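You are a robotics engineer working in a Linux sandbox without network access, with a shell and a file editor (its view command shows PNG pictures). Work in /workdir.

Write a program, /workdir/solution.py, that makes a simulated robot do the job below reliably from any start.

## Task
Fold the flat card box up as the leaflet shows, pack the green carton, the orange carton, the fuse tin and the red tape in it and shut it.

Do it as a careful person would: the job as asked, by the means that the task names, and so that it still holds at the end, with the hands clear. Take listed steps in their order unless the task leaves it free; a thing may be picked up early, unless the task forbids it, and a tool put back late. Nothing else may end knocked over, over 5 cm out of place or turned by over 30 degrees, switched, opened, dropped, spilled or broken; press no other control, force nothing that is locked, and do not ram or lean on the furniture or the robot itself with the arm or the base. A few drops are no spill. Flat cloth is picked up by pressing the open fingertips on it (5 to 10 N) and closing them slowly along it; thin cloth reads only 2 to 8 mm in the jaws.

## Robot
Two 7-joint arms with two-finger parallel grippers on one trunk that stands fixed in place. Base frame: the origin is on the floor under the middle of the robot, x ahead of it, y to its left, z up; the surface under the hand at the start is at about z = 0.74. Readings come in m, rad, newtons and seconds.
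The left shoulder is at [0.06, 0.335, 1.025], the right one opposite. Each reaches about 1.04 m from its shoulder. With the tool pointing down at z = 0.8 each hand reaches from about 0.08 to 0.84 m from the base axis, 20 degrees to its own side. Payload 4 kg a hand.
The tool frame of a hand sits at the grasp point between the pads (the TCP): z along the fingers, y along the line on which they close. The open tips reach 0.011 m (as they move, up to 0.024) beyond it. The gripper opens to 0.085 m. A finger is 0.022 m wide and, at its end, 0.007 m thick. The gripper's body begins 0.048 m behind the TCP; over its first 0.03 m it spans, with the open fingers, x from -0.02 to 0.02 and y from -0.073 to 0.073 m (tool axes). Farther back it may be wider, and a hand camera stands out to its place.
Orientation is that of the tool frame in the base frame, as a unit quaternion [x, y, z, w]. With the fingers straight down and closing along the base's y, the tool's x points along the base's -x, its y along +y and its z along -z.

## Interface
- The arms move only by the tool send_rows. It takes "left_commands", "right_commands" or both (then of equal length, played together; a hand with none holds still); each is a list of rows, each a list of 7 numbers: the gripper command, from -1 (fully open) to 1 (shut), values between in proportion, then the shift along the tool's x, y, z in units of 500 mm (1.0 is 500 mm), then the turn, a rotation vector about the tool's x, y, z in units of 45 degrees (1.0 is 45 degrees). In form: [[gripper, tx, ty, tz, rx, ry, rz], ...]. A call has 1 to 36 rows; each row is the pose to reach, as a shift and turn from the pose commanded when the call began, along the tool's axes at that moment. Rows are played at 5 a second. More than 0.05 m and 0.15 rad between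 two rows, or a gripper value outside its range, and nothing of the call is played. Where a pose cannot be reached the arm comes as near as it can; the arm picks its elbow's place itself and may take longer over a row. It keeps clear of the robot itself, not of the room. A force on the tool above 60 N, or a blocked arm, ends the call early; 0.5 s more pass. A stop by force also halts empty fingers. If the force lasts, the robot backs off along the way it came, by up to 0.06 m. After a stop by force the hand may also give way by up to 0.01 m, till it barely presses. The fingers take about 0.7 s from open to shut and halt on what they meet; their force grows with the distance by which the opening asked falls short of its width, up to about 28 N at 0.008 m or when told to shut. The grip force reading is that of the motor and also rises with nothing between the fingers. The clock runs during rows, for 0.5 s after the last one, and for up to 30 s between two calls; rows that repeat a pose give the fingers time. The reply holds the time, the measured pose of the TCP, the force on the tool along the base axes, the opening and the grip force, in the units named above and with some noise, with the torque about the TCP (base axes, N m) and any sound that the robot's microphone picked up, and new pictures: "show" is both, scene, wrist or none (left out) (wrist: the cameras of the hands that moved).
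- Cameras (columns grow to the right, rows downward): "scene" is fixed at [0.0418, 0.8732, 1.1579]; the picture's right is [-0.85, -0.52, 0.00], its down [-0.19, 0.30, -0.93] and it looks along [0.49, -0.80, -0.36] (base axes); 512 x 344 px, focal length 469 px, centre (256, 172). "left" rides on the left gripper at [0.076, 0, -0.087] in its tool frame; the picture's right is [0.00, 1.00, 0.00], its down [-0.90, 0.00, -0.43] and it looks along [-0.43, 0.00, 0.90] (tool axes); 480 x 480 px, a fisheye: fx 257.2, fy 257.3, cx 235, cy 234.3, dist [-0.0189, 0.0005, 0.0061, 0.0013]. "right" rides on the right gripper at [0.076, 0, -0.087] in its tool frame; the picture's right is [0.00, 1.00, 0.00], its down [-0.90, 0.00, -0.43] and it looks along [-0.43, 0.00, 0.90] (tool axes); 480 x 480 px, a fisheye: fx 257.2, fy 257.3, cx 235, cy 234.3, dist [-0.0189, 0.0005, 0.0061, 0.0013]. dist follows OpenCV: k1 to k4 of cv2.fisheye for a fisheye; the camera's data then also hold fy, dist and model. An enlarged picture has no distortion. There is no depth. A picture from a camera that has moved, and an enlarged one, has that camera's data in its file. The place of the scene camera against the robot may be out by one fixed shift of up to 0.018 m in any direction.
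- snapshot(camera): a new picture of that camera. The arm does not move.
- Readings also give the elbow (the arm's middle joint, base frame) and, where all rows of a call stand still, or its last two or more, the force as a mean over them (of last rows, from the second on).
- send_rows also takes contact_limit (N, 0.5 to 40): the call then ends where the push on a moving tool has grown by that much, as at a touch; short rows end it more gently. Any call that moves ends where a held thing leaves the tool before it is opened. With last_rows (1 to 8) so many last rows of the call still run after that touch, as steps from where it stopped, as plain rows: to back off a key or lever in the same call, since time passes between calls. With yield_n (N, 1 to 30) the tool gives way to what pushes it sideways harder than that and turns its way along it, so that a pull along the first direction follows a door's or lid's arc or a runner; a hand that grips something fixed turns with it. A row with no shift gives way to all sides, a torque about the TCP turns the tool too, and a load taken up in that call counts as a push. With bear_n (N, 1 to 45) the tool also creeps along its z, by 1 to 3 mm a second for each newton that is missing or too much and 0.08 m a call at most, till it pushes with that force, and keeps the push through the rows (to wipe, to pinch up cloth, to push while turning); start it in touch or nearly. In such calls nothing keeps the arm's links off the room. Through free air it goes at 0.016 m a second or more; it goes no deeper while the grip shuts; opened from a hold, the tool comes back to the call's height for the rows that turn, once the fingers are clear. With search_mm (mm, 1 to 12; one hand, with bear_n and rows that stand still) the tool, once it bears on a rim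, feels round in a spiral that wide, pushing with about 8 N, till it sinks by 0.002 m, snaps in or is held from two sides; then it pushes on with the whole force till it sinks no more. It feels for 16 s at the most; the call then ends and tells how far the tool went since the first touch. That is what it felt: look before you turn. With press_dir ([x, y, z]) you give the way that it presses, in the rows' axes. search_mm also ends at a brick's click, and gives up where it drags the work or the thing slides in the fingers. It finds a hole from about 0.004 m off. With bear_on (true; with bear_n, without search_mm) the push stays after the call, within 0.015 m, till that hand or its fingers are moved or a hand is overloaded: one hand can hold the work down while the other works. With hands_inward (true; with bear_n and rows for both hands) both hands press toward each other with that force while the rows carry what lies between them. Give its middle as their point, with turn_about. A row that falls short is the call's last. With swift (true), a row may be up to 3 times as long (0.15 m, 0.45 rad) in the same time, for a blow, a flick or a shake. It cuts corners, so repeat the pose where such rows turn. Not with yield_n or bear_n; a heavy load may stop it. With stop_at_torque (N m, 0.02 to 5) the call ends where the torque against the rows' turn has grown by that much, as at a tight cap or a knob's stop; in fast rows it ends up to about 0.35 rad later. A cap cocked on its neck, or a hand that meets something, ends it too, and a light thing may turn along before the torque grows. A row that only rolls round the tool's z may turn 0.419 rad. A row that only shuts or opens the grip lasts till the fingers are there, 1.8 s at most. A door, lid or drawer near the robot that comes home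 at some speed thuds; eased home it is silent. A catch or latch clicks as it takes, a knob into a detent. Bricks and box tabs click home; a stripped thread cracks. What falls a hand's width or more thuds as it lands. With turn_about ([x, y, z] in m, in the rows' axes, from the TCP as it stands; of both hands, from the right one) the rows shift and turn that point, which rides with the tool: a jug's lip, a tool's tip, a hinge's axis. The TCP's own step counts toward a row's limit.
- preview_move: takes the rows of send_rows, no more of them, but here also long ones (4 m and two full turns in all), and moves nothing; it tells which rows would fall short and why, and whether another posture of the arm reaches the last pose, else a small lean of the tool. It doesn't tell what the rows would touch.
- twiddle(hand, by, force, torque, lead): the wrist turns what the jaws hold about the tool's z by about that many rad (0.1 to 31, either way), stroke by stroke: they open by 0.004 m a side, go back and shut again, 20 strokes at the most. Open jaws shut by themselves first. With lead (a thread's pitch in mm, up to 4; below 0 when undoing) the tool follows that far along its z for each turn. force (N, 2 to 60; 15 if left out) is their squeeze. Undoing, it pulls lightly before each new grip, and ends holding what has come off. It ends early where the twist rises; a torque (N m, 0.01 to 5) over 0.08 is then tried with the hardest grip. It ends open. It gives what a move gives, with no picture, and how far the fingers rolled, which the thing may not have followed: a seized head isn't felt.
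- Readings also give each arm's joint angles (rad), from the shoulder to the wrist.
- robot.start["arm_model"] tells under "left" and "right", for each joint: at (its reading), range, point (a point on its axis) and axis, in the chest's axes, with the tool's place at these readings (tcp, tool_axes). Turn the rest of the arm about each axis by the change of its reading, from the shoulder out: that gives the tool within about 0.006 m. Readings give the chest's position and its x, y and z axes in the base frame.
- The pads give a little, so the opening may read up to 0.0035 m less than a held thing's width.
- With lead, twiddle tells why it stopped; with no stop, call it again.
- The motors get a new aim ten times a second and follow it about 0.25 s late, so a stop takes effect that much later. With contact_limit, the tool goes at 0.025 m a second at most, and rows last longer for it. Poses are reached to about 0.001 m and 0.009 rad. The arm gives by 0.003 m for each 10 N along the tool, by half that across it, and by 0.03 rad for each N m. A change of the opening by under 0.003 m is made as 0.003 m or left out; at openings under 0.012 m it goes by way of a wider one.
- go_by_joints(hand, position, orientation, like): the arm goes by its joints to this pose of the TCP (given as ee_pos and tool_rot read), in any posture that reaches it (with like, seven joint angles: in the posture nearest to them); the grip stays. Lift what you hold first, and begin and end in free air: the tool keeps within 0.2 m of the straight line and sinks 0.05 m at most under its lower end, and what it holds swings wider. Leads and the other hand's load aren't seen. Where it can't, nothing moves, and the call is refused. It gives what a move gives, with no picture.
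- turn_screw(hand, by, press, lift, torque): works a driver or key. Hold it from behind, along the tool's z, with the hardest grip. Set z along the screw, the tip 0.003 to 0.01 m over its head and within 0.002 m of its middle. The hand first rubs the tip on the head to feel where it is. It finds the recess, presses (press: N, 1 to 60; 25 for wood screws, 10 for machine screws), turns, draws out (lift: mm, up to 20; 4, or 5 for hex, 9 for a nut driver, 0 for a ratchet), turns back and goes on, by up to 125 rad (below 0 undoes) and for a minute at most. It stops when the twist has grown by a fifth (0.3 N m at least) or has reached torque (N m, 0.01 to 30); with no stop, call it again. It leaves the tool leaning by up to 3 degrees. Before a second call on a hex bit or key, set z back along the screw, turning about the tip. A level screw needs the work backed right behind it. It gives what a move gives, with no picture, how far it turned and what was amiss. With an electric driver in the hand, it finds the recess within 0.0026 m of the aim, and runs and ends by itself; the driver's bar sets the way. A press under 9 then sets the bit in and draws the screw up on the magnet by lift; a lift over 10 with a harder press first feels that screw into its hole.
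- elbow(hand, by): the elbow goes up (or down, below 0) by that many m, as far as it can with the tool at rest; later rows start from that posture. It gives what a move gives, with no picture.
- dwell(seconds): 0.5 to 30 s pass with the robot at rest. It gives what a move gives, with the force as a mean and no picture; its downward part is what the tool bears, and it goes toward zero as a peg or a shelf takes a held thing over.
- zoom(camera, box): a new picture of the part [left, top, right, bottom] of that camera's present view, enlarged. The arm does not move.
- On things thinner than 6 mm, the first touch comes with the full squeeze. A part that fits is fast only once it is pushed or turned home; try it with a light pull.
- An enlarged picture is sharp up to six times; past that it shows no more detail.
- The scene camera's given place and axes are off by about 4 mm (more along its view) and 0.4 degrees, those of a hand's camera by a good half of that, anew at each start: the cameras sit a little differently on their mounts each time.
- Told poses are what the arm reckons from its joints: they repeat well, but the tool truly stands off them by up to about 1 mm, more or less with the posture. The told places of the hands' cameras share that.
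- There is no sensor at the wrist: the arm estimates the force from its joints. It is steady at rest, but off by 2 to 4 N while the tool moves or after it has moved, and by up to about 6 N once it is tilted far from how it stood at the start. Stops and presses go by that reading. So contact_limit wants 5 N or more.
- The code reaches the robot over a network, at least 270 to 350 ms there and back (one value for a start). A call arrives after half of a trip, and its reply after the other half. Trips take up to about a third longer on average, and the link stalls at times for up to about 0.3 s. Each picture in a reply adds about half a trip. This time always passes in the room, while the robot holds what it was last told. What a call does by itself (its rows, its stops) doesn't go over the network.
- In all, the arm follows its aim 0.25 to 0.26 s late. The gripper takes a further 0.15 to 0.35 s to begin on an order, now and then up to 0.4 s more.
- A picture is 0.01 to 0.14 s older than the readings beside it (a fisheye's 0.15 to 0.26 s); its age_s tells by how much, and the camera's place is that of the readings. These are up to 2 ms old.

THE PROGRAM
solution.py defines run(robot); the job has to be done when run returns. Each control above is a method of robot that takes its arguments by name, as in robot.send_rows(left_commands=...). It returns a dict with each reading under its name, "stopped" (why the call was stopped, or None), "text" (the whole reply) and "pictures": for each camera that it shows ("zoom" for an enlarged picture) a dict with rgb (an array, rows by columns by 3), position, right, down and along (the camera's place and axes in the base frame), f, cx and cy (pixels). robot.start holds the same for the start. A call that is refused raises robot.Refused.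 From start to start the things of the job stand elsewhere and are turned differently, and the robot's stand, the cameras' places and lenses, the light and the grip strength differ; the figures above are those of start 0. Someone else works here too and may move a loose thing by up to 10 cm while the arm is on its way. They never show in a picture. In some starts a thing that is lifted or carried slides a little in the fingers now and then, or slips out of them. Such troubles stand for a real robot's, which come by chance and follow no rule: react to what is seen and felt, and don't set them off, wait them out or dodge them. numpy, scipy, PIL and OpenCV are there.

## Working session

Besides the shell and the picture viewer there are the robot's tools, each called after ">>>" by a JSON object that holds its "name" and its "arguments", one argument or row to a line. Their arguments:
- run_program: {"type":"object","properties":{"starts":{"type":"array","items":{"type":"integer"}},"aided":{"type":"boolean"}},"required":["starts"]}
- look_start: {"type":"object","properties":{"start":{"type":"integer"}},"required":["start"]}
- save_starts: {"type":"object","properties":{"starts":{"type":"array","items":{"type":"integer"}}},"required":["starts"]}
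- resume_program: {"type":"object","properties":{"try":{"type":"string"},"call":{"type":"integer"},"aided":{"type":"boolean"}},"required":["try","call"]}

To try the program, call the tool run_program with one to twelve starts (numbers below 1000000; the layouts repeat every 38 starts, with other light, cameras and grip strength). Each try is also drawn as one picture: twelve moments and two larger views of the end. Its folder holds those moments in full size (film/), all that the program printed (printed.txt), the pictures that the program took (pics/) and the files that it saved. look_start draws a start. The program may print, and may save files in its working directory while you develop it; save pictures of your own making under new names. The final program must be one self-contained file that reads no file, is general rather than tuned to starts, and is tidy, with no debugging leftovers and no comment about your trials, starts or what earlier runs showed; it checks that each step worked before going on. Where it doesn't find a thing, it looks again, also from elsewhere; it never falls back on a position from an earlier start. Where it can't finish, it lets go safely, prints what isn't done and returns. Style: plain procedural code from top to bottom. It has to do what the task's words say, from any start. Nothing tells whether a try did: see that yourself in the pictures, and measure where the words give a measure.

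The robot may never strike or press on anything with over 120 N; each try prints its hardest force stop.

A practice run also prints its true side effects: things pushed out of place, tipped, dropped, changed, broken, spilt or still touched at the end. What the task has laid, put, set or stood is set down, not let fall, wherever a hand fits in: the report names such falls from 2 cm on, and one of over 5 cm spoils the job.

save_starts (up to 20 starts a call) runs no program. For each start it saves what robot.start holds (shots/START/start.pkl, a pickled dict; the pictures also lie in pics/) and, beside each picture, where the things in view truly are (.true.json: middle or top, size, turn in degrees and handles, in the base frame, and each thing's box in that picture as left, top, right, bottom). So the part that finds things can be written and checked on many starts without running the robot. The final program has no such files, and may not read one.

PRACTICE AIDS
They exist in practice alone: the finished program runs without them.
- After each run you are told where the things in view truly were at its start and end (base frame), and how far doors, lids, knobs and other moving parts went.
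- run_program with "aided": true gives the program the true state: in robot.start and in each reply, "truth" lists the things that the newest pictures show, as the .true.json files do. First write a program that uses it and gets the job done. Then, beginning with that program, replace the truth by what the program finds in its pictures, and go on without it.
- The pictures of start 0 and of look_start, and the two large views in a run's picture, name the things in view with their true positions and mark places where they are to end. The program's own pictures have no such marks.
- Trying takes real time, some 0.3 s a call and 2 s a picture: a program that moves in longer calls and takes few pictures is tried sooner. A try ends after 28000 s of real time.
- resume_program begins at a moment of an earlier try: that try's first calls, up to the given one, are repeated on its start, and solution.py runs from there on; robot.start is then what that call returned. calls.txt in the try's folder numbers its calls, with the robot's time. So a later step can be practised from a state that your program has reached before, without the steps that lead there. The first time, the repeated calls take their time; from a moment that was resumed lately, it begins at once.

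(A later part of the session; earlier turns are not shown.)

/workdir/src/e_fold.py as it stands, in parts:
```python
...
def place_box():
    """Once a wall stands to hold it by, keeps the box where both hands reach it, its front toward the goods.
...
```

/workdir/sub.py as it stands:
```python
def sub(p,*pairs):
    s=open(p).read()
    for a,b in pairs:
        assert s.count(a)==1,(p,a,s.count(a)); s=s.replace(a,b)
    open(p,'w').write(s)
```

```bash
cd /workdir; cat src/e_fold.py
```

```text
# ---------------------------------------------------------------- folding

def hold_down(holder, x, y, against=(0, 0)):
    """One hand presses the blank onto the table, braced against the push that the other will give."""
    side = OWN_SIDE[holder]
    axes, spot = lean(side, 25, side), box_point(x, y, CARD)
    waiting = pose(spot - side * 0.17 + UP * 0.13, lean(side, -5, -side), STROKE)
    travel({holder: pose(spot + UP * 0.11, axes), other(holder): waiting})
    require(box_stayed(holder), 'the box has moved')
    move(holder, pose(box_point(x, y, CARD + 0.006), axes))
    press(holder, 27, 7, bear_on=True)
    strain = (np.array(S.reply[holder + '_ft_force']) - 3 * box_way(*against)) * (1, 1, 0)
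    press(holder, 27, 3, strain * 0.0006, bear_on=True)


def pry_up(hand, hinge, way, length, camera_way, effort):
    """Bends a flat panel up by pushing on its edge with the pad of one open finger."""
    axes = lean(way, 5, camera_way)
    pad = jaw_way(axes, way) * STROKE / 2

    def at(out, up):
        return pose(hinge + way * out + UP * up - pad, axes, STROKE)

    def pad_place():
        point, now = measured(hand)
        return point + jaw_way(now, way) * STROKE / 2 + now[:, 2] * 0.011 - hinge

    travel({hand: at(length + 0.009, 0.08)})
    move(hand, at(length + 0.009, 0.006), rest=1)
    move(hand, at(length + 0.009, -0.003), step=0.002, contact_limit=6)
    table = np.clip(pad_place()[2] - 0.0005, -0.002, 0.0003) - 0.0004 * effort
    move(hand, at(length - 0.007, table), step=0.003, rest=3)
    bite = 0.0085 + 0.002 * effort
    radius = pad_place() @ way - bite
    move(hand, *(at(radius * cos(a), table + (radius + 0.55 * bite) * sin(a)) for a in np.linspace(0, 55, 10)),
         step=0.004, rest=1)
    move(hand, at((length + 0.004) * cos(55), (length + 0.002) * sin(55)), at(length + 0.012, length * 0.9),
         step=0.006)
    move(hand, at(length + 0.012, 0.05), rest=1)


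def fold_over(hand, hinge, way, length, camera_way, tilt, top, newtons):
    """Gets the shut fingers under a raised panel and folds it past where it is to stay, as card springs back."""
    outside = hinge + way * (length + 0.012)
    axes = within_reach(hand, outside + way * 0.007, lean(way, tilt, camera_way))
    back = jaw_way(axes, way)

    def at(point):
        return pose(point + back * 0.0065, axes)

    def on(angle):
        along, normal = rising(way, angle), rising(way, angle - 90)
        point = hinge + (UP + normal) * CARD / 2 + along * length
        point += np.interp(angle, (110, 150), (0.011, 0.005)) * (axes[:, 2] if normal @ axes[:, 2] > 0 else -along)
        point += normal * 0.013 * max(0, -back @ normal)
        return at(np.array([*point[:2], max(point[2], TABLE + 0.005)]))

    move(hand, at(outside + UP * 0.06), rest=3)
    move(hand, at(outside + UP * 0.005), rest=1)
    move(hand, *map(on, np.linspace(18, top, 18)), step=0.01)
    if newtons:
        probe('top')
        press(hand, newtons, 20)
        probe('pressed')
        S.aim[hand] = shifted(S.aim[hand], -UP * newtons * 0.0004)
    else:
        # The fingers may have stuck high on the edge; a second sweep, begun clear of it, reaches the full angle.
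        move(hand, *map(on, (*np.linspace(top, 25, 8), *np.linspace(25, top, 14))), step=0.01, rest=1)
        probe('swept')
    free = 0.55 * top - 8
    move(hand, *map(on, np.linspace(top, free, 6)), shifted(on(free), UP * 0.04), step=0.015)


def fold_panel(worker, name, along, tilt, top, newtons, effort):
    """Folds up a panel that lies at the rim of the blank, working `along` its crease from the box's middle."""
    _, (x, y), crease, outline = PANELS[name]
    length = max(np.dot(outline, (x, y))) - crease
    mine = OWN_SIDE[worker][1]
    if x:
        hold_down(other(worker), -0.02 * x, along - 0.045 * mine, (-x, 0))
        hinge, camera_way = box_point(x * crease, along), box_way(0, mine)
    else:
        hold_down(other(worker), 0, crease - 0.1, (0, -y))
        hinge, camera_way = box_point(along, y * crease), box_way(1, 0)
    if S.box[name] < 30:
        pry_up(worker, hinge, box_way(x, y), length, camera_way, effort + 1)
    fold_over(worker, hinge, box_way(x, y), length, camera_way, tilt, top, newtons)


def side_worker():
    """The hand that can best work on a side wall, as the blank lies."""
    return 'left' if S.box['yaw'] < 8 else 'right'


def fold_side(side, effort):
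    """Leaflet step 2: a side wall up."""
    worker = side_worker()
    fold_panel(worker, side + ' side', 0.025 * OWN_SIDE[worker][1], 10, 155, 24 + 6 * effort, effort)


def side_stands(side):
    inspect(side_worker(), [side + ' side'])
    return S.box[side + ' side'] > 82


def slide_box(hand, grasp, camera_way, route):
    """Pinches a standing wall at a point of the box frame and slides the box through places (x, y, yaw)."""
    def at(height, opening):
        return pose(box_point(*grasp, height), lean(box_way(*camera_way), 0, box_way(*camera_way)), opening)

    travel({hand: at(0.1, 0.04), other(hand): parked(other(hand), S.box['y'])})
    require(box_stayed(hand), 'the box has moved')
    move(hand, at(0.07, 0.04), rest=1)
    require(not move(hand, at(0.018, 0.04), step=0.01, contact_limit=10), 'the fingers met the wall from above')
    move(hand, at(0.018, 0), rest=4)
    require(S.reply[hand + '_width'] > 0.0005, 'the fingers missed the wall')
    path, here = [], np.array([S.box[key] for key in ('x', 'y', 'yaw')])
    for place in route:
        for x, y, yaw in np.linspace(here, place, 2 + int(abs(place[2] - here[2]) / 5))[1:]:
            S.box.update(x=x, y=y, yaw=yaw)
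            path.append(at(0.019, 0))
        here = place
    move(hand, *path, at(0.018, 0), step=0.015, swing=0.06, rest=1)
    set_jaws(hand, 0.04)
    inspect(hand)


def place_box():
    """Once a wall stands to hold it by, keeps the box where both hands reach it, its front toward the goods.

    With its front wall up it goes nearer to the goods, which makes room for the work on its lid.
    """
    def is_there():
        return np.hypot(S.box['x'] - WORK_X, S.box['y'] - y) < 0.02 and abs(S.box['yaw']) < 6

    standing = [side for side in SIDES if S.box[side + ' side'] > 75]
    front_up = S.box['front wall'] > 80
    y = max(S.goods_edge + 0.135, 0.04) if front_up else np.clip(S.goods_edge + 0.215, 0.09, 0.15)
    if not standing or lid_gape() < 65 or is_there():
        return
    if front_up:
        slide_box('right', (0, -0.0785), (1, 0), [(WORK_X, y, 0)])
    else:
        hand, turning = side_worker(), (min(S.box['x'] - 0.02, WORK_X), max(y, S.box['y'] - 0.04))
        slide_box(hand, (SIDES[standing[0]] * 0.0965, 0), (0, OWN_SIDE[hand][1]),
                  [(*turning, S.box['yaw']), (*turning, 0), (WORK_X, y, 0)])
    require(is_there(), 'the box is not where the hands can work on it')


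def push_ear(hand, side, end, top):
    """Sweeps the shut fingers round a corner of the box, folding the ear there in.

    Only the fingertips touch at the end, low down, so that the side wall is not bent outward.
    """
    x, y = SIDES[side], ENDS[end]
    first = S.box[f'{side} {end} ear'] - 30
    outside = within_reach(hand, box_point(x * 0.15, y * 0.11), lean(box_way(0, y), 5, box_way(0, y)))

    def on(angle):
        share = np.clip((angle - 60) / 80, 0, 1)
        axes = blend((0, outside), (0, lean(box_way(-3 * x, y), 15, box_way(0, y)), 0), share)[1]
        normal = box_way(x * cos(angle), y * sin(angle))
        clearance = abs(normal @ axes[:, 0]) * 0.011 + abs(normal @ axes[:, 1]) * (0.01 - 0.003 * share) + CARD / 2
        touch = box_point(x * (0.0965 - 0.036 * sin(angle)), y * (0.0785 + 0.036 * cos(angle)), 0.009)
        return pose(touch + normal * clearance, axes)

    travel({hand: on(first)}, 0.11)
    move(hand, on(first))
    move(hand, *map(on, np.linspace(first, top, 22)), step=0.012, rest=1)
    probe('ear')
    move(hand, *map(on, np.linspace(top, 70, 6)), shifted(on(70), UP * 0.06), step=0.02)


def fold_ears(end, top, enough, effort):
    """Leaflet step 3: the two ears at one end in, pushed to `top` so that they stay at `enough` degrees."""
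    worker = 'left' if end == 'back' else 'right'
    hold_down(other(worker), 0, -0.028 * ENDS[end])
    for side in ('right', 'left'):
        if not effort or S.box[f'{side} {end} ear'] < enough + 3:
            push_ear(worker, side, end, top + 5 * effort)


def ears_in(end, top, enough):
    ears = [f'{side} {end} ear' for side in SIDES]
    inspect('left' if end == 'back' else 'right', ears)
    return min(S.box[ear] for ear in ears) >= enough


def crease_front(effort):
    """Rolls the inner wall over with the shut fingers, so that it keeps a bend at the top of the front wall."""
    hold_down('left', 0, 0.025, (0, 0.7))
    out, across = box_way(0, -1), box_way(1, 0)
    hinge = box_point(0, -0.0815)

    def at(point, tilt):
        axes = lean(out, tilt, across)
        return pose(np.array([*point[:2], max(point[2], TABLE + 0.006)]) + jaw_way(axes, out) * 0.0065, axes)

    def on(wall, roll, radius):
        return (hinge + UP * CARD / 2 + rising(out, wall) * 0.045 + rising(out, wall + max(roll - 20, 0)) * 0.006
                + rising(out, wall + roll) * radius + rising(out, wall + roll - 90) * CARD / 2)

    if S.box['wall top'] < 20:
        pry_up('right', box_point(0, -0.1295), out, 0.0483, across, effort)
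    move('right', at(hinge + out * 0.11 + UP * 0.06, 20), rest=3)
    move('right', at(hinge + out * 0.11, 20), rest=1)
    move('right', *(at(on(8 * t, 15 + 60 * t, 0.044) - rising(out, 70) * 0.009, 20) for t in np.linspace(0, 1, 8)),
         step=0.01)
    move('right', *(at(on(8, 80 + 55 * t, 0.031), 20 - 15 * t) for t in np.linspace(0, 1, 9)), step=0.006, rest=1)
    probe('roll')
    move('right', at(on(8, 100, 0.031), 10), at(on(8, 60, 0.033), 20), at(hinge + out * 0.085 + UP * 0.06, 20),
         step=0.012)


def front_creased():
    inspect('right', ['front wall'], -0.04)
    return S.box['wall top'] > 48


def jaws_at(inward, height, tilt, opening, squeeze=False):
    """The right hand astride the front wall, with the tip of its outer pad at this place from the wall's crease."""
    axes = lean(box_way(0, -1), tilt, box_way(1, 0))
    point = box_point(0, inward - 0.0815, height) + jaw_way(axes, box_way(0, 1)) * opening / 2
    return pose(point, axes, opening, squeeze)


def astride(height, tilt, opening, squeeze=False):
    """As jaws_at, with the outer pad against the standing front wall."""
    return jaws_at(-CARD / 2 - (0.047 - height) * sin(-tilt), height, tilt, opening, squeeze)


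def roll_front():
    """Raises the front wall with one finger while the other folds the inner wall down inside it.

    The wall is raised twice: first by its top corner, so that the fingertip then gets under its face.
    """
    def raising(angle, radius):
        return jaws_at(-radius * cos(angle), radius * sin(angle), 25 + angle / 3.6, STROKE)

    def following(angle, sink=0.):
        inward = 0.006 + 0.036 * sin(angle) + CARD / 2 * (1 + cos(angle))
        inner = 0.0463 - 0.036 * cos(angle) + CARD / 2 * sin(angle)
        outer = min(0.031, inner)
        return jaws_at(-CARD / 2, outer - sink, np.degrees(np.arctan2(inner - outer, inward)),
                       np.hypot(inward, inner - outer))

    rise('right', 0.12)
    move('right', jaws_at(-0.085, 0.1, 25, STROKE), rest=3)
    settle('right')
    require(not move('right', jaws_at(-0.08, 0.035, 25, STROKE), jaws_at(-0.065, 0.007, 25, STROKE), step=0.01,
                     contact_limit=12), 'the inner wall is in the way')
    move('right', jaws_at(-0.048, 0.005, 25, STROKE), *(raising(a, 0.04) for a in np.linspace(20, 90, 8)), step=0.006)
    move('right', *(raising(a, 0.058) for a in (75, 55, 35, 15)), step=0.012, rest=1)
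    probe('back')
    move('right', *(raising(a, 0.031) for a in np.linspace(30, 90, 7)), step=0.006, rest=1)
    probe('up')
    move('right', *(jaws_at(0, 0.031, 50, opening) for opening in np.linspace(STROKE, 0.05, 5)), rest=2)
    move('right', *map(following, np.linspace(125, 90, 6)))
    probe('d3')
    move('right', *(following(a, (90 - a) / 7000) for a in np.linspace(90, 55, 8)), rest=1)
    probe('d4')
    move('right', *(astride(0.022 - 0.014 * t, -7 * t, 0.038 - 0.008 * t) for t in np.linspace(0, 1, 8)), rest=1)
    probe('d5')
    move('right', astride(0.014, -7, 0.027, True), rest=4)
    probe('d6')


def pinch_front(effort):
    """Pinches the doubled wall and rocks it, which draws the inner wall's tabs into their slots."""
    for tilt, opening in ((0, 0.009), (-6, 0.011), (-14 - 2 * effort, 0.015)):
        move('right', astride(0.014, tilt, opening, True), swing=0.03, rest=2)
        probe('tilt%d' % tilt)
    move('right', astride(0.014, 0, 0.009, True), swing=0.05)
    require(S.reply['right_width'] < 0.014, 'the inner wall did not go down')
    set_jaws('right', 0.03)


def seat_front():
    """Presses the top of the rolled front wall down, which drives the tabs home."""
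    axes = lean(box_way(0, -1), 0, box_way(1, 0))
    rise('right', 0.11)
    move('right', pose(box_point(0, -0.0765, 0.08), axes), rest=3)
    move('right', pose(box_point(0, -0.0765, 0.054), axes))
    press('right', 22, 10)


def lock_front(effort):
    """Leaflet steps 4 and 5: the front wall up, rolled over the ears, and its tabs into the slots."""
    hold_down('left', 0, 0.025, (0, 0.7))
    if front_stands():
        move('right', jaws_at(-0.012, 0.09, 0, 0.036), rest=3)
        require(not move('right', jaws_at(-0.012, 0.014, 0, 0.036), step=0.01, contact_limit=10),
                'the fingers met the front wall from above')
    else:
        S.clicked = False
        roll_front()
    pinch_front(effort)
    seat_front()


def front_stands():
    return abs(S.box['front wall'] - 90) < 8 and S.box['wall top'] + S.box['inner wall'] > 170


def front_locked():
    inspect('right', ['front wall'])
    locked = front_stands() and S.clicked
    if locked:
        S.box.update(LOCKED)
    return locked


def fold_wing(side, effort):
    """Leaflet step 7: a wing of the lid in."""
    fold_panel('left', side + ' lid wing', 0.215, 10, 160, 15 + 6 * effort, effort)


def wing_in(side):
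    inspect('left', [side + ' lid wing'], 0.2)
    return S.box[side + ' lid wing'] > 88


def fold_flap(effort):
    """Leaflet step 7: the lid's flap, creased only lightly so that its spring will hold the lid shut."""
    fold_panel('left', 'lid flap', 0, 20, 103, 0, effort)


def flap_creased():
    inspect('left', ['lid flap'], 0.2)
    return S.box['lid flap'] > 44


def behind_lid(wall, lid, tilt, depth):
    """The left fingertips on the outside of the lid, `depth` from its front crease."""
    back = box_way(0, 1)
    axes, normal = lean(back, tilt, back), rising(back, wall + lid - 90)
    point = (box_point(0, 0.0815, CARD / 2) + rising(back, wall) * 0.0445 + rising(back, wall + lid) * 0.152
             - rising(back, max(wall + lid, 90 - tilt)) * depth)
    point += normal * (CARD / 2 + 0.022 * max(0, -axes[:, 0] @ normal))
    return pose(point + axes[:, 0] * 0.011, axes)


def get_behind_lid(aim):
    outside = shifted(aim, box_way(0, 0.05))
    travel({'left': outside}, 0.2)
    move('left', outside, aim)


def raise_back(effort):
    """Leaflet step 6: the back wall up. The lid is lifted by a wing, so that the fingers get under it."""
    hold_down('right', 0, -0.03)
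    across, back, hinge = box_way(1, 0), box_way(0, 1), box_point(0, 0.0815, CARD / 2)

    def on_wing(angle, opening, clear=0.):
        slant, swing = turn(back, S.box['left lid wing'] - 90), turn(across, angle)
        axes = slant @ lean(back, 25, back)
        point = back * 0.14 - across * 0.0925 + slant @ UP * 0.014 - axes[:, 2] * clear
        return pose(hinge + swing @ point, swing @ axes, opening)

    if S.box['back wall'] < 12:
        travel({'left': on_wing(0, 0.035, 0.06)})
        move('left', on_wing(0, 0.035, 0.05), on_wing(0, 0.035))
        move('left', on_wing(0, 0), rest=4)
        move('left', *(on_wing(a, 0) for a in (*np.linspace(0, 50, 10), 40, 30, 22)), step=0.015)
        move('left', on_wing(22, 0.035), rest=3)
        move('left', on_wing(22, 0.035, 0.06))
        probe('lifted')
    get_behind_lid(behind_lid(12, 0, 45, 0.025))
    move('left', *(behind_lid(a, 0, 45, 0.045 - (a - 20) / 3500) for a in np.linspace(20, 93, 22)), step=0.012, rest=1)
    probe('raised')
    move('left', *(behind_lid(a, 0, 45, 0.025) for a in np.linspace(90, 30, 8)), step=0.03)
    move('left', shifted(S.aim['left'], back * 0.05))


def back_raised():
    inspect('right', ['back wall'], 0.05, 0.2)
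    return S.box['back wall'] > 24
```

```bash
cd /workdir; cat src/f_pack.py src/g_run.py dev.py
```

```text
# ---------------------------------------------------------------- packing

def best_grip(name):
    """The hand's roll and the width across which to take one of the goods, and the room beside it for a finger."""
    good, (length, width, _) = S.goods[name], GOODS[name]['size']
    walls = [box_point(*(sign * np.array(point))) for sign in (-1, 1) for share in np.linspace(-1, 1, 25)
             for point in ((0.0965, 0.08 * share), (0.0965 * share, 0.08))]
    others = [near.foot + rim(key, near.size, [near.yaw])[0][0] for key, near in S.goods.items() if key != name]
    around = np.vstack([walls, *others])
    if 'carton' in name:
        ways = [(good.yaw, width), (good.yaw + 90, length)]
    else:
        ways = [(roll, width) for roll in sorted(range(-75, 105, 15), key=abs)]
    grips = []
    for roll, across in ways:
        x, y, _ = abs((around - good.foot) @ turn(UP, roll)).T
        grips.append(((roll - 280) % 180 + 280, across, min(y[x < 0.016] - across / 2, default=1)))
    return max(grips, key=lambda grip: min(grip[2], 0.026))


def lower(aim, by):
    """Feels the right hand's way down to an aim and a little farther. Tells how high above the aim it touched."""
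    move('right', shifted(aim, UP * by), step=0.015, rest=1, carrying=S.held is not None)
    move('right', shifted(aim, -UP * 0.012), step=0.004, contact_limit=6, carrying=S.held is not None)
    return measured('right')[0][2] - aim[0][2]


def take(name):
    """Grips one of the goods, lightly. Tells the width in the jaws and whether it is held end to end."""
    for _ in range(4):
        if name not in S.goods:
            find_good(name)
        foot, (roll, across, room) = S.goods[name].foot, best_grip(name)
        opening = across + np.clip(room - 0.01, 0.006, min(0.022, STROKE - across))
        axes = within_reach('right', foot, lean(level(roll), 0, level(roll)))
        travel({'right': pose(foot + UP * 0.075, axes, opening)}, 0.09)
        move('right', pose(foot + UP * 0.075, axes, opening), rest=1)
        tuck_elbow()
        if name not in note_goods(take_view('right')):
            del S.goods[name]
        elif np.linalg.norm((S.goods[name].foot - foot)[:2]) < 0.012 and best_grip(name)[2] < room + 0.004:
            break
    else:
        raise Failed(f'the {name} does not stay in sight')
    good = S.goods.pop(name)
    if 'carton' in name:
        axes = turn(UP, (good.yaw - roll + 45) % 90 - 45) @ axes
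    foot = np.array([*good.foot[:2], min(good.foot[2], TABLE + 0.008)])
    touch = lower(pose(foot, axes, opening), 0.045)
    require(touch + foot[2] < TABLE + 0.018, f'a finger came down on top of something at the {name}')
    length, width, height = GOODS[name]['size']
    for width in (across, height) if 'carton' in name and across == width else (across,):
        grasp = pose(foot + UP * (touch + 0.004), axes, width - SQUEEZE)
        move('right', (*grasp[:2], S.aim['right'][2]), grasp, rest=5)
        if abs(S.reply['right_width'] - width) < 0.6 * SQUEEZE:
            S.held = grasp
            return width, 'carton' in name and across == length
    raise Failed(f'the fingers missed the {name}')


def still_held():
    return S.reply['right_width'] > (1 - S.held[2]) * STROKE / 2 + 0.35 * SQUEEZE


def carry_to(aim):
    travel({'right': aim}, 0.085, carrying=True, step=0.03, swing=0.1)
    require(still_held(), 'the thing slipped out of the fingers')


def release():
    opening, S.held = S.reply['right_width'] + 0.009, None
    set_jaws('right', opening)
    rise('right', 0.09)


def pack(name, effort):
    """Takes one of the goods from where it lies and sets it down at its place in the box."""
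    def place():
        way = box_way(0, 1) if end_on or 'carton' not in name else box_way(1, 0)
        return pose(box_point(*GOODS[name]['place'], CARD + 0.004), lean(way, 0, way), width - SQUEEZE)

    width, end_on = take(name)
    carry_to(place())
    require(box_stayed('right'), 'the box has moved')
    require(lower(place(), 0.03) < 0.014, f'something is in the way of the {name}')
    release()


def is_in_box(name):
    """Whether one of the goods was last seen at its place, clear of the lid's flap and wings."""
    if name not in S.goods:
        return False
    good = S.goods[name]
    middle = ((good.foot - box_point(0, 0)) @ turn(UP, S.box['yaw']))[:2]
    x, y, _ = rim(name, good.size, [good.yaw - S.box['yaw']])[0][0].T
    return (np.linalg.norm(middle - GOODS[name]['place']) < 0.016
            and max(abs(x + middle[0])) < 0.087 and max(abs(y + middle[1])) < 0.066)


def packed(name):
    note_goods(inspect('right'))
    if name not in S.goods:
        find_good(name)
    return is_in_box(name)


# ---------------------------------------------------------------- shutting

def on_flap(gape, flap, push):
    """The right fingertips on the outside of the flap of a lid that is `gape` degrees from shut."""
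    back = box_way(0, 1)
    axes = lean(-back, 25, box_way(1, 0))
    point = (box_point(0, 0.0815, 0.0459) + rising(back, 180 - gape) * 0.152 + rising(back, 180 - gape + flap) * 0.018
             + rising(back, 90 - gape + flap) * (CARD / 2 - push))
    return pose(point - jaw_way(axes, back) * 0.0065, axes)


def swing_lid():
    """The left hand swings the lid over, while the right keeps the box from sliding.

    A lid that is already bent is pushed next to its crease, or its wings would meet the ears.
    """
    def pushing(wall, lid):
        return behind_lid(wall, lid, 45 - lid / 9, 0.075 - 0.015 * (wall - 35) / 55 - 0.012 * lid / 90)

    back, now = box_way(0, 1), 180 - lid_gape()
    stop = pose(box_point(0, -0.089, 0.02), lean(-back, 35, box_way(1, 0)))
    travel({'right': shifted(stop, -back * 0.01)})
    move('right', shifted(stop, UP * 0.045 - back * 0.01), rest=1)
    require(not move('right', shifted(stop, -back * 0.01), step=0.01, contact_limit=10), 'the box is in the way')
    move('right', stop)
    if now < 60:
        get_behind_lid(behind_lid(now - 10, 0, 45, 0.025))
        move('left', *(pushing(a, 0) for a in np.linspace(35, 90, 10) if a > now - 20), step=0.025)
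        move('left', *(pushing(90, a) for a in np.linspace(0, 55, 10)), step=0.012)
    else:
        get_behind_lid(behind_lid(35, 45, 45, 0.127))
        move('left', *(behind_lid(a, 54, 45 - (a - 35) / 3, 0.127) for a in np.linspace(35, 92, 8)), step=0.008)
        move('left', behind_lid(90, 68, 22, 0.122), pushing(90, 68), step=0.008)
    move('right', shifted(stop, UP * 0.02 - back * 0.02), shifted(stop, UP * 0.04 - back * 0.06),
         shifted(stop, UP * 0.1 - back * 0.06))
    move('left', pushing(90, 68), step=0.01, rest=1)
    probe('lid68')


def tuck_flap(gape, flap):
    """Folds the flap in from this angle and draws it down inside the front wall."""
    move('right', *(on_flap(gape, flap + (103 - flap) * t, 0.001 + 0.01 * t) for t in np.linspace(0, 1, 8)),
         step=0.006, rest=1)
    probe('fold')
    move('right', *(on_flap(a, 103, 0.011) for a in np.linspace(gape, 8, 8)), step=0.006, rest=1)
    probe('tuck')
    move('right', on_flap(9, 103, -0.012), step=0.006)


def shut_lid(effort):
    """Leaflet step 8: the right hand tucks the flap in and pushes the lid down; the left backs the back wall."""
    back, gape, flap = box_way(0, 1), lid_gape(), 80
    backing = pose(box_point(0, 0.093, 0.034), lean(back, 25, back))
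    shut = pose(box_point(0, -0.055, 0.0495 - 0.001 * effort), lean(-back, 10, box_way(1, 0)))
    if gape > 20:
        swing_lid()
        gape, flap = 20, 56
        move('right', on_flap(22, 50, -0.03), on_flap(22, 50, 0), on_flap(21, flap, 0.001), step=0.015, rest=1)
        move('left', shifted(S.aim['left'], UP * 0.03 + back * 0.02))
    else:
        ready = on_flap(max(gape, 9), flap, -0.02)
        travel({'left': shifted(backing, back * 0.03), 'right': ready})
        move('right', ready)
    move('left', shifted(backing, back * 0.03 + UP * 0.06), shifted(backing, back * 0.03))
    move('left', backing, step=0.01)
    probe('backed')
    if gape > 8:
        tuck_flap(gape, flap)
    move('right', shifted(shut, UP * 0.05 - back * 0.035), shifted(shut, UP * 0.045))
    require(not move('right', shut, step=0.008, rest=2, contact_limit=14), 'the lid does not go down')
    move('left', shifted(backing, back * 0.03))


def lid_shut():
    """Looks from above, then from the front, where even a small gape shows."""
    S.box.update(SHUT)
    inspect('right', ['back wall'], 0, 0.22)
    if lid_gape() < 20:
        inspect('right', ['back wall'], -0.15, 0.09)
    return lid_gape() < 3


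# ---------------------------------------------------------------- the job

def let_go():
    """After a failure: puts back what is still held, frees the fingers and lifts both hands."""
    for hand in (S.last_hand, other(S.last_hand)):
        try:
            settle(hand)
            if hand == 'right' and S.held and still_held():
                carry_to(S.held)
                lower(S.held, 0.03)
                release()
            elif S.reply[hand + '_width'] > 0.0005:
                set_jaws(hand, min(S.reply[hand + '_width'] + 0.015, STROKE))
            rise(hand, 0.16, step=0.02)
        except Failed as failure:
            settle(hand)
            if hand == 'right' and 'blocked' in str(failure):
                tuck_elbow()
    S.held = None


def do(act, done, *what):
    """Tries a step, harder each time, until a look at the work shows it done."""
    effort, trouble = 0, 'it did not stay'
    for _ in range(6):
        try:
            place_box()
            act(*what, effort)
            effort = min(effort + 1, 2)
        except Failed as failure:
            trouble = failure
            let_go()
        if done(*what):
            return
    raise Failed(f'{act.__name__.replace("_", " ")} failed: {trouble}')


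def fold_box():
    for side in ('left', 'right') if box_point(-0.15, 0)[0] > 0.3 else ('right', 'left'):
        do(fold_side, side_stands, side)
    do(fold_ears, ears_in, 'back', 165, 72)
    do(fold_ears, ears_in, 'front', 165, 76)
    do(crease_front, front_creased)
    do(lock_front, front_locked)
    do(fold_ears, ears_in, 'back', 180, 88)
    for side in SIDES:
        do(fold_wing, wing_in, side)
    do(fold_flap, flap_creased)
    do(raise_back, back_raised)


def pack_goods():
    for name in [*GOODS, *GOODS]:
        if not is_in_box(name):
            do(pack, packed, name)
    require(all(map(is_in_box, GOODS)), 'not all of the goods lie in the box')


def run(robot):
    S.robot, S.reply, S.box, S.held, S.clicked, S.last_hand = robot, robot.start, None, None, False, 'right'
    S.aim, S.goods = {hand: (*measured(hand), -1.) for hand in HANDS}, {}
    undone = ['folding the box', 'packing the goods', 'shutting the lid']
    try:
        survey()
        fold_box()
        undone.pop(0)
        pack_goods()
        undone.pop(0)
        do(shut_lid, lid_shut)
        print('The box is folded, packed and shut.')
    except (Failed, robot.Refused) as trouble:
        let_go()
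        print(f'Not done: {", ".join(undone)} ({trouble}).')


# ======== development only
import pickle,time
D=SimpleNamespace(T={},now={},n=0,probe=False,tag='',calls=0,keep=True)
def log(*a):
    open('log.txt','a').write(' '.join(str(np.round(x,4)) if isinstance(x,(np.ndarray,float)) else str(x) for x in a)+'\n')
def absorb(r):
    if r.get('truth'): D.now={t['name'].replace('flat card box ',''):t for t in r['truth']}; D.T.update(D.now)
def true_box():
    T=D.now; b=D.T['flat card box']; x,y=b['centre'][:2]; yaw=b['yaw']
    if all(k in T for k in ('left side','right side','front wall','back wall')):
        p=[np.array(T[k]['pivot']) for k in ('left side','right side','front wall','back wall')]
        x,y=np.mean(p+[b['centre']],0)[:2]; e=unit(p[1]-p[0]); f=unit(p[3]-p[2]); yaw=np.degrees(np.arctan2(e[1]-f[0],e[0]+f[1]))
    return dict(x=x,y=y,yaw=yaw,**{k:D.T[k]['now'] if k in D.T else 0 for k in FLAT})
def short(k): return ''.join(w[0] for w in k.split()).upper() if ' ' in k else k
def berr():
    t=true_box(); return 'e(%.1f,%.1f,%.1f)'%((S.box['x']-t['x'])*1e3,(S.box['y']-t['y'])*1e3,(S.box['yaw']-t['yaw']+180)%360-180)
def show(tag):
    b=true_box(); old=getattr(D,'shown',{}); D.shown=b
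    log(tag,' '.join('%s=%.0f'%(short(k),b[k]) for k in FLAT if abs(b[k]-old.get(k,0))>1.5))
def probe(tag):
    if not D.probe: return
    S.robot.snapshot(camera='scene'); h=S.last_hand
    p,R=measured(h); q=(p+R[:,2]*0.024-box_point(0,0))@turn(UP,S.box['yaw'])*1e3
    show('   .%s%s F%s w%.1f tip%s'%(tag,berr(),np.round(S.reply[h+'_ft_force']).astype(int),S.reply[h+'_width']*1e3,np.round(q).astype(int)))
def take_view(hand):
    pic=S.robot.snapshot(camera=hand)['pictures'][hand]; D.n+=1
    if D.keep: pickle.dump(dict(hand=hand,pic=pic,truth=true_box(),T=D.T,seen=list(D.now),prior=S.box,tag=D.tag,mount=S.mount_error),open('look%03d.pkl'%D.n,'wb'))
    return make_view(hand,pic)
_fb=fit_box
def fit_box(box,view,panels):
    r=_fb(box,view,panels); D.sure.append('%.2f'%r[1]); return r
_lb=look_at_box
def look_at_box(hand,panels=()):
    D.sure=[]; v=_lb(hand,panels); t=true_box()
    names=[n for p in panels for n in states(S.box,p)[-1]]
    log('  look%d'%D.n,hand[0],'/'.join(D.sure),berr() if v else 'NOT SEEN','(%.3f,%.3f,%.0f)'%(t['x'],t['y'],t['yaw']) if not panels else '',' '.join('%s%.0f/%.0f'%(short(k),S.box[k],t[k]) for k in names))
    return v
_sg=spot_goods
def spot_goods(view):
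    seen=_sg(view); o=[]
    for k,g in seen.items():
        t=D.T.get(k)
        if t: e=(g.foot-(*t['centre'][:2],t['foot_top_z'][0]))*1e3; o.append('%s%.2f(%.0f,%.0f,%.0f%s)%s'%(k[0].upper(),g.score,*e,';%.0f'%((g.yaw-t['yaw']+90)%180-90) if 'carton' in k else '','' if k in D.now else '?'))
    log('  goods%d'%D.n,*o,*['%s-tilt%d'%(k[0].upper(),D.T[k]['tilt']) for k in GOODS if k in D.T and D.T[k]['tilt']>3]); return seen
_cal=calibrate
def calibrate():
    r=_cal(); log('cal',r,berr(),*[np.round(e,1).tolist() for e in S.mount_error.values()]); return r
_mh=move_hands
def move_hands(paths,**k):
    try: return _mh(paths,**k)
    finally:
        extra=[l for l in S.reply['text'].split('\n') if not l.startswith(('left_','right_','chest','clock')) and 'joints allow' not in l and 'stops so far' not in l and 'changed by as much' not in l and 'left the tool' not in l and l.strip() and not ('contact_limit' in k and 'stop' in l.lower())]
        e=S.reply['right_elbow'][1]; q=[S.reply[h+'_joint angles'][6] for h in HANDS]
        if e<-0.385 or max(np.abs(q))>2.95: log('     elbow',e,q)
        if extra: log('     >',' | '.join(extra)[:200])
_te=tuck_elbow
def tuck_elbow():
    a=S.reply['right_joint angles'][2],S.reply['right_elbow'][1]; c=D.calls; _te()
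    if D.calls>c: log('     tuck',a,'->',S.reply['right_joint angles'][2],S.reply['right_elbow'][1])
_lo=lower
def lower(aim,by):
    r=_lo(aim,by); log('   touch %.1f'%(r*1e3),'F',S.reply['right_ft_force'][2],'w%.1f f%.0f'%(S.reply['right_width']*1e3,S.reply['right_finger_force'])); return r
_tk=take
def take(name):
    r=_tk(name); log('   took',r[1] or '','w%.1f f%.0f'%(S.reply['right_width']*1e3,S.reply['right_finger_force']),'roll %.0f'%(heading(S.aim['right'][1][:,0])%360)); return r
_F=Failed.__init__
def _init(s,*a): log('  FAILED',*a,'call',D.calls); _F(s,*a)
Failed.__init__=_init
_do=do
def do(act,done,*what):
    D.tag=act.__name__; D.probe=D.probe or D.tag=='shut_lid'; log(act.__name__,*what,'call',D.calls)
    def done2(*w):
        r=done(*w)
        if not r: log('  NOT DONE call',D.calls)
        return r
    _do(act,done2,*what)
class Counter:
    def __init__(s,r): s.r=r; s.start=r.start; s.Refused=r.Refused; absorb(r.start)
    def __getattr__(s,k):
        def f(**a):
            D.calls+=1; r=getattr(s.r,k)(**a); absorb(r); return r
        return f
_run=run
def run(robot):
    _run(Counter(robot)); show('end')
def resume(robot,calls,edge=-0.065,mount=None):
    D.calls=calls; robot=Counter(robot); S.robot=robot; S.goods_edge=edge; D.n=200; S.held=None; S.clicked=False; S.last_hand='right'; S.goods={}
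    robot.snapshot(camera='scene'); S.reply=robot.dwell(seconds=0.5)
    S.aim={h:(*measured(h),1. if S.reply[h+'_width']<0.012 else float(np.clip(1-2*S.reply[h+'_width']/STROKE,-1,1))) for h in HANDS}
    S.mount_error={h:np.array(mount[k] if mount else np.zeros(6)) for k,h in enumerate(HANDS)}; S.box=true_box(); show('resume')
```

```bash
cd /workdir; python3 - <<'E'
from sub import sub
sub('src/g_run.py',("for _ in range(6):\n        try:\n            place_box()","for _ in range(8):\n        try:\n            place_box()"))
E
grep -n "range(8)" src/g_run.py; ./mk.sh dev.py
```

```text
27:    for _ in range(8):
1469 solution.py
```

>>> {"name": "run_program", "arguments": {
  "starts": [2110,770,2801,3004,3117,3230,3343,3456,3569,3682],
  "aided": true
}}

```text
start 2110: the program ran to its end; ended at 978 s after 404 calls; force stops 0; side effects: none; picture: runs/084_start2110/film.png
truly, at the start (base frame, m): flat card box middle [0.432, 0.115, 0.741], turned 5.0 degrees; green carton middle [0.381, -0.144, 0.765], turned 44.0 degrees; flat card box inside top [0.432, 0.117, 0.743], turned 5.0 degrees; orange carton middle [0.439, -0.204, 0.763], turned 44.0 degrees; fuse tin middle [0.296, -0.225, 0.761], turned -46.0 degrees; red tape middle [0.355, -0.285, 0.76], turned -46.0 degrees; flat card box right side middle [0.55, 0.125, 0.741], turned to 0.0 degrees (shut 90.0, open 0.0); flat card box right front ear middle [0.559, 0.019, 0.741], turned to -0.0 degrees (shut 90.0, open 0.0); flat card box front wall middle [0.441, 0.011, 0.741], turned to -0.0 degrees (shut 90.0, open 0.0); flat card box wall top middle [0.443, -0.014, 0.741], turned to -0.0 degrees (shut 90.0, open 0.0); flat card box right back ear middle [0.541, 0.229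, 0.741], turned to 0.0 degrees (shut 90.0, open 0.0); flat card box inner wall middle [0.445, -0.04, 0.741], turned to 0.0 degrees (shut 90.0, open 0.0); flat card box back wall middle [0.423, 0.219, 0.741], turned to -0.0 degrees (shut 90.0, open 0.0); small goods board middle [0.365, -0.217, 0.745], turned -46.0 degrees; flat card box left side middle [0.313, 0.105, 0.741], turned to 0.0 degrees (shut 90.0, open 0.0); flat card box left front ear middle [0.322, -0.001, 0.741], turned to -0.0 degrees (shut 90.0, open 0.0)
truly, at the end (base frame, m): flat card box middle [0.509, 0.043, 0.741], turned 1.0 degrees; green carton middle [0.471, 0.075, 0.757], turned 1.0 degrees; flat card box inside top [0.509, 0.045, 0.743], turned 1.0 degrees; fuse tin middle [0.47, 0.017, 0.753], turned 45.0 degrees; flat card box wall top middle [0.511, -0.035, 0.786], turned to 91.2 degrees (shut 90.0, open 0.0); flat card box lid flap middle [0.511, -0.027, 0.769], turned to 87.0 degrees (shut 90.0, open 0.0); flat card box front wall middle [0.511, -0.038, 0.764], turned to 89.3 degrees (shut 90.0, open 0.0); flat card box inner wall middle [0.511, -0.031, 0.764], turned to 87.9 degrees (shut 90.0, open 0.0); flat card box lid middle [0.509, 0.051, 0.787], turned to 92.5 degrees (shut 90.0, open 0.0); flat card box left lid wing middle [0.42, 0.045, 0.77], turned to 97.9 degrees (shut 90.0, open 0.0); flat card box right lid wing middle [0.599, 0.05, 0.77], turned to 98.5 degrees (shut 90.0, open 0.0); flat card box left side middle [0.413, 0.041, 0.764], turned to 89.3 degrees (shut 90.0, open 0.0); flat card box right side middle [0.606, 0.046, 0.764], turned to 89.3 degrees (shut 90.0, open 0.0); flat card box back wall middle [0.507, 0.126, 0.764], turned to 87.2 degrees (shut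 90.0, open 0.0); flat card box left back ear middle [0.436, 0.12, 0.764], turned to 89.3 degrees (shut 90.0, open 0.0); flat card box right back ear middle [0.579, 0.124, 0.764], turned to 89.3 degrees (shut 90.0, open 0.0)
truly, parts that move: flat card box right side turns from 90 (shut) to 0 (open) degrees: 0 at the start, 0 to 160.5 on the way, 89.3 at the end; flat card box right front ear turns from 90 (shut) to 0 (open) degrees: -0 at the start, -77.4 to 161.4 on the way, 89.6 at the end; flat card box front wall turns from 90 (shut) to 0 (open) degrees: -0 at the start, -0 to 90.6 on the way, 89.3 at the end; flat card box wall top turns from 90 (shut) to 0 (open) degrees: -0 at the start, -0 to 118.1 on the way, 91.2 at the end; flat card box right back ear turns from 90 (shut) to 0 (open) degrees: 0 at the start, -77.4 to 172 on the way, 89.3 at the end; flat card box inner wall turns from 90 (shut) to 0 (open) degrees: 0 at the start, 0 to 109.5 on the way, 87.9 at the end; flat card box back wall turns from 90 (shut) to 0 (open) degrees: -0 at the start, -0.1 to 90.7 on the way, 87.2 at the end; flat card box left side turns from 90 (shut) to 0 (open) degrees: 0 at the start, 0 to 161 on the way, 89.3 at the end
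The box is folded, packed and shut.

start 770: the program ran to its end; ended at 910 s after 382 calls; force stops 0; side effects: none; picture: runs/084_start770/film.png
truly, at the start (base frame, m): flat card box middle [0.431, 0.107, 0.741], turned 38.0 degrees; green carton middle [0.426, -0.366, 0.765], turned -72.0 degrees; flat card box inside top [0.43, 0.108, 0.743], turned 38.0 degrees; orange carton middle [0.346, -0.392, 0.763], turned -72.0 degrees; fuse tin middle [0.39, -0.255, 0.761], turned -162.0 degrees; red tape middle [0.31, -0.281, 0.76], turned -162.0 degrees; flat card box left front ear middle [0.402, -0.05, 0.741], turned to -0.0 degrees (shut 90.0, open 0.0); flat card box left side middle [0.336, 0.034, 0.741], turned to 0.0 degrees (shut 90.0, open 0.0); flat card box front wall middle [0.494, 0.024, 0.741], turned to -0.0 degrees (shut 90.0, open 0.0); flat card box wall top middle [0.51, 0.004, 0.741], turned to -0.0 degrees (shut 90.0, open 0.0); flat card box inner wall middle [0.526, -0.016, 0.741], turned to 0.0 degrees (shut 90.0, open 0.0); flat card box left back ear middle [0.273, 0.117, 0.741], turned to 0.0 degrees (shut 90.0, open 0.0); flat card box back wall middle [0.367, 0.19, 0.741], turned to -0.0 degrees (shut 90.0, open 0.0); small goods board middle [0.367, -0.321, 0.745], turned -162.0 degrees; flat card box right front ear middle [0.59, 0.095, 0.741], turned to -0.0 degrees (shut 90.0, open 0.0); flat card box right side middle [0.525, 0.18, 0.741], turned to 0.0 degrees (shut 90.0, open 0.0)
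truly, at the end (base frame, m): flat card box middle [0.508, 0.029, 0.741], turned 0.0 degrees; flat card box inside top [0.508, 0.031, 0.743], turned 0.0 degrees; flat card box wall top middle [0.508, -0.049, 0.786], turned to 92.3 degrees (shut 90.0, open 0.0); flat card box front wall middle [0.508, -0.053, 0.764], turned to 89.3 degrees (shut 90.0, open 0.0); flat card box lid flap middle [0.508, -0.041, 0.768], turned to 86.7 degrees (shut 90.0, open 0.0); flat card box inner wall middle [0.508, -0.045, 0.764], turned to 86.8 degrees (shut 90.0, open 0.0); flat card box lid middle [0.508, 0.036, 0.787], turned to 92.7 degrees (shut 90.0, open 0.0); flat card box right lid wing middle [0.598, 0.034, 0.769], turned to 97.5 degrees (shut 90.0, open 0.0); flat card box left lid wing middle [0.418, 0.033, 0.769], turned to 96.8 degrees (shut 90.0, open 0.0); flat card box right side middle [0.605, 0.03, 0.764], turned to 89.4 degrees (shut 90.0, open 0.0); flat card box left side middle [0.411, 0.029, 0.764], turned to 89.4 degrees (shut 90.0, open 0.0); flat card box back wall middle [0.508, 0.112, 0.764], turned to 87.2 degrees (shut 90.0, open 0.0); flat card box right back ear middle [0.579, 0.108, 0.764], turned to 89.3 degrees (shut 90.0, open 0.0); flat card box left back ear middle [0.437, 0.108, 0.764], turned to 89.3 degrees (shut 90.0, open 0.0); small goods board middle [0.367, -0.321, 0.745], turned -162.0 degrees; blue t-shirt middle [0.602, 0.535, 0.784], its own corners (two of the hem, then the upper outer ends) [[0.559, 0.435, 0.742], [0.578, 0.468, 0.741], [0.643, 0.438, 0.771], [0.629, 0.439, 0.744]], the middle of its top edge [0.624, 0.596, 0.816], 13% lying open
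truly, parts that move: flat card box left front ear turns from 90 (shut) to 0 (open) degrees: -0 at the start, -78.9 to 164.6 on the way, 89.6 at the end; flat card box left side turns from 90 (shut) to 0 (open) degrees: 0 at the start, 0 to 160.9 on the way, 89.4 at the end; flat card box front wall turns from 90 (shut) to 0 (open) degrees: -0 at the start, -0 to 90.6 on the way, 89.3 at the end; flat card box wall top turns from 90 (shut) to 0 (open) degrees: -0 at the start, -0 to 117.7 on the way, 92.3 at the end; flat card box inner wall turns from 90 (shut) to 0 (open) degrees: 0 at the start, 0 to 110.4 on the way, 86.8 at the end; flat card box left back ear turns from 90 (shut) to 0 (open) degrees: 0 at the start, -78.9 to 172 on the way, 89.3 at the end; flat card box back wall turns from 90 (shut) to 0 (open) degrees: -0 at the start, -0.1 to 90.7 on the way, 87.2 at the end; flat card box right front ear turns from 90 (shut) to 0 (open) degrees: -0 at the start, -77.9 to 163.8 on the way, 89.6 at the end
The box is folded, packed and shut.

start 2801: the program ran to its end; ended at 939 s after 383 calls; force stops 0; side effects: none; picture: runs/084_start2801/film.png
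truly, at the start (base frame, m): flat card box middle [0.484, 0.178, 0.741], turned -2.0 degrees; green carton middle [0.372, -0.117, 0.765], turned 72.0 degrees; flat card box inside top [0.484, 0.179, 0.743], turned -2.0 degrees; orange carton middle [0.452, -0.143, 0.763], turned 72.0 degrees; fuse tin middle [0.336, -0.228, 0.761], turned -18.0 degrees; red tape middle [0.415, -0.254, 0.76], turned -18.0 degrees; flat card box right side middle [0.603, 0.173, 0.741], turned to 0.0 degrees (shut 90.0, open 0.0); flat card box front wall middle [0.48, 0.074, 0.741], turned to -0.0 degrees (shut 90.0, open 0.0); flat card box back wall middle [0.488, 0.282, 0.741], turned to -0.0 degrees (shut 90.0, open 0.0); flat card box wall top middle [0.479, 0.048, 0.741], turned to -0.0 degrees (shut 90.0, open 0.0); flat card box right front ear middle [0.599, 0.066, 0.741], turned to -0.0 degrees (shut 90.0, open 0.0); flat card box right back ear middle [0.607, 0.277, 0.741], turned to 0.0 degrees (shut 90.0, open 0.0); flat card box inner wall middle [0.478, 0.022, 0.741], turned to 0.0 degrees (shut 90.0, open 0.0); flat card box left side middle [0.365, 0.182, 0.741], turned to 0.0 degrees (shut 90.0, open 0.0); flat card box left front ear middle [0.361, 0.076, 0.741], turned to -0.0 degrees (shut 90.0, open 0.0); flat card box left back ear middle [0.369, 0.286, 0.741], turned to 0.0 degrees (shut 90.0, open 0.0)
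truly, at the end (base frame, m): flat card box middle [0.518, 0.081, 0.741], turned 2.0 degrees; green carton middle [0.477, 0.113, 0.757], turned 2.0 degrees; flat card box inside top [0.518, 0.083, 0.743], turned 2.0 degrees; flat card box wall top middle [0.521, 0.002, 0.786], turned to 92.3 degrees (shut 90.0, open 0.0); flat card box front wall middle [0.521, -0.001, 0.764], turned to 89.3 degrees (shut 90.0, open 0.0); flat card box lid flap middle [0.521, 0.011, 0.768], turned to 86.7 degrees (shut 90.0, open 0.0); flat card box inner wall middle [0.521, 0.006, 0.764], turned to 86.8 degrees (shut 90.0, open 0.0); flat card box lid middle [0.517, 0.088, 0.786], turned to 92.8 degrees (shut 90.0, open 0.0); flat card box right lid wing middle [0.607, 0.089, 0.769], turned to 98.6 degrees (shut 90.0, open 0.0); flat card box left lid wing middle [0.428, 0.081, 0.769], turned to 96.5 degrees (shut 90.0, open 0.0); flat card box right side middle [0.614, 0.085, 0.764], turned to 89.4 degrees (shut 90.0, open 0.0); flat card box left side middle [0.421, 0.077, 0.764], turned to 89.4 degrees (shut 90.0, open 0.0); flat card box back wall middle [0.514, 0.164, 0.764], turned to 87.2 degrees (shut 90.0, open 0.0); flat card box right back ear middle [0.586, 0.162, 0.764], turned to 89.3 degrees (shut 90.0, open 0.0); flat card box left back ear middle [0.443, 0.156, 0.764], turned to 89.3 degrees (shut 90.0, open 0.0); small goods board middle [0.393, -0.189, 0.745], turned -18.0 degrees
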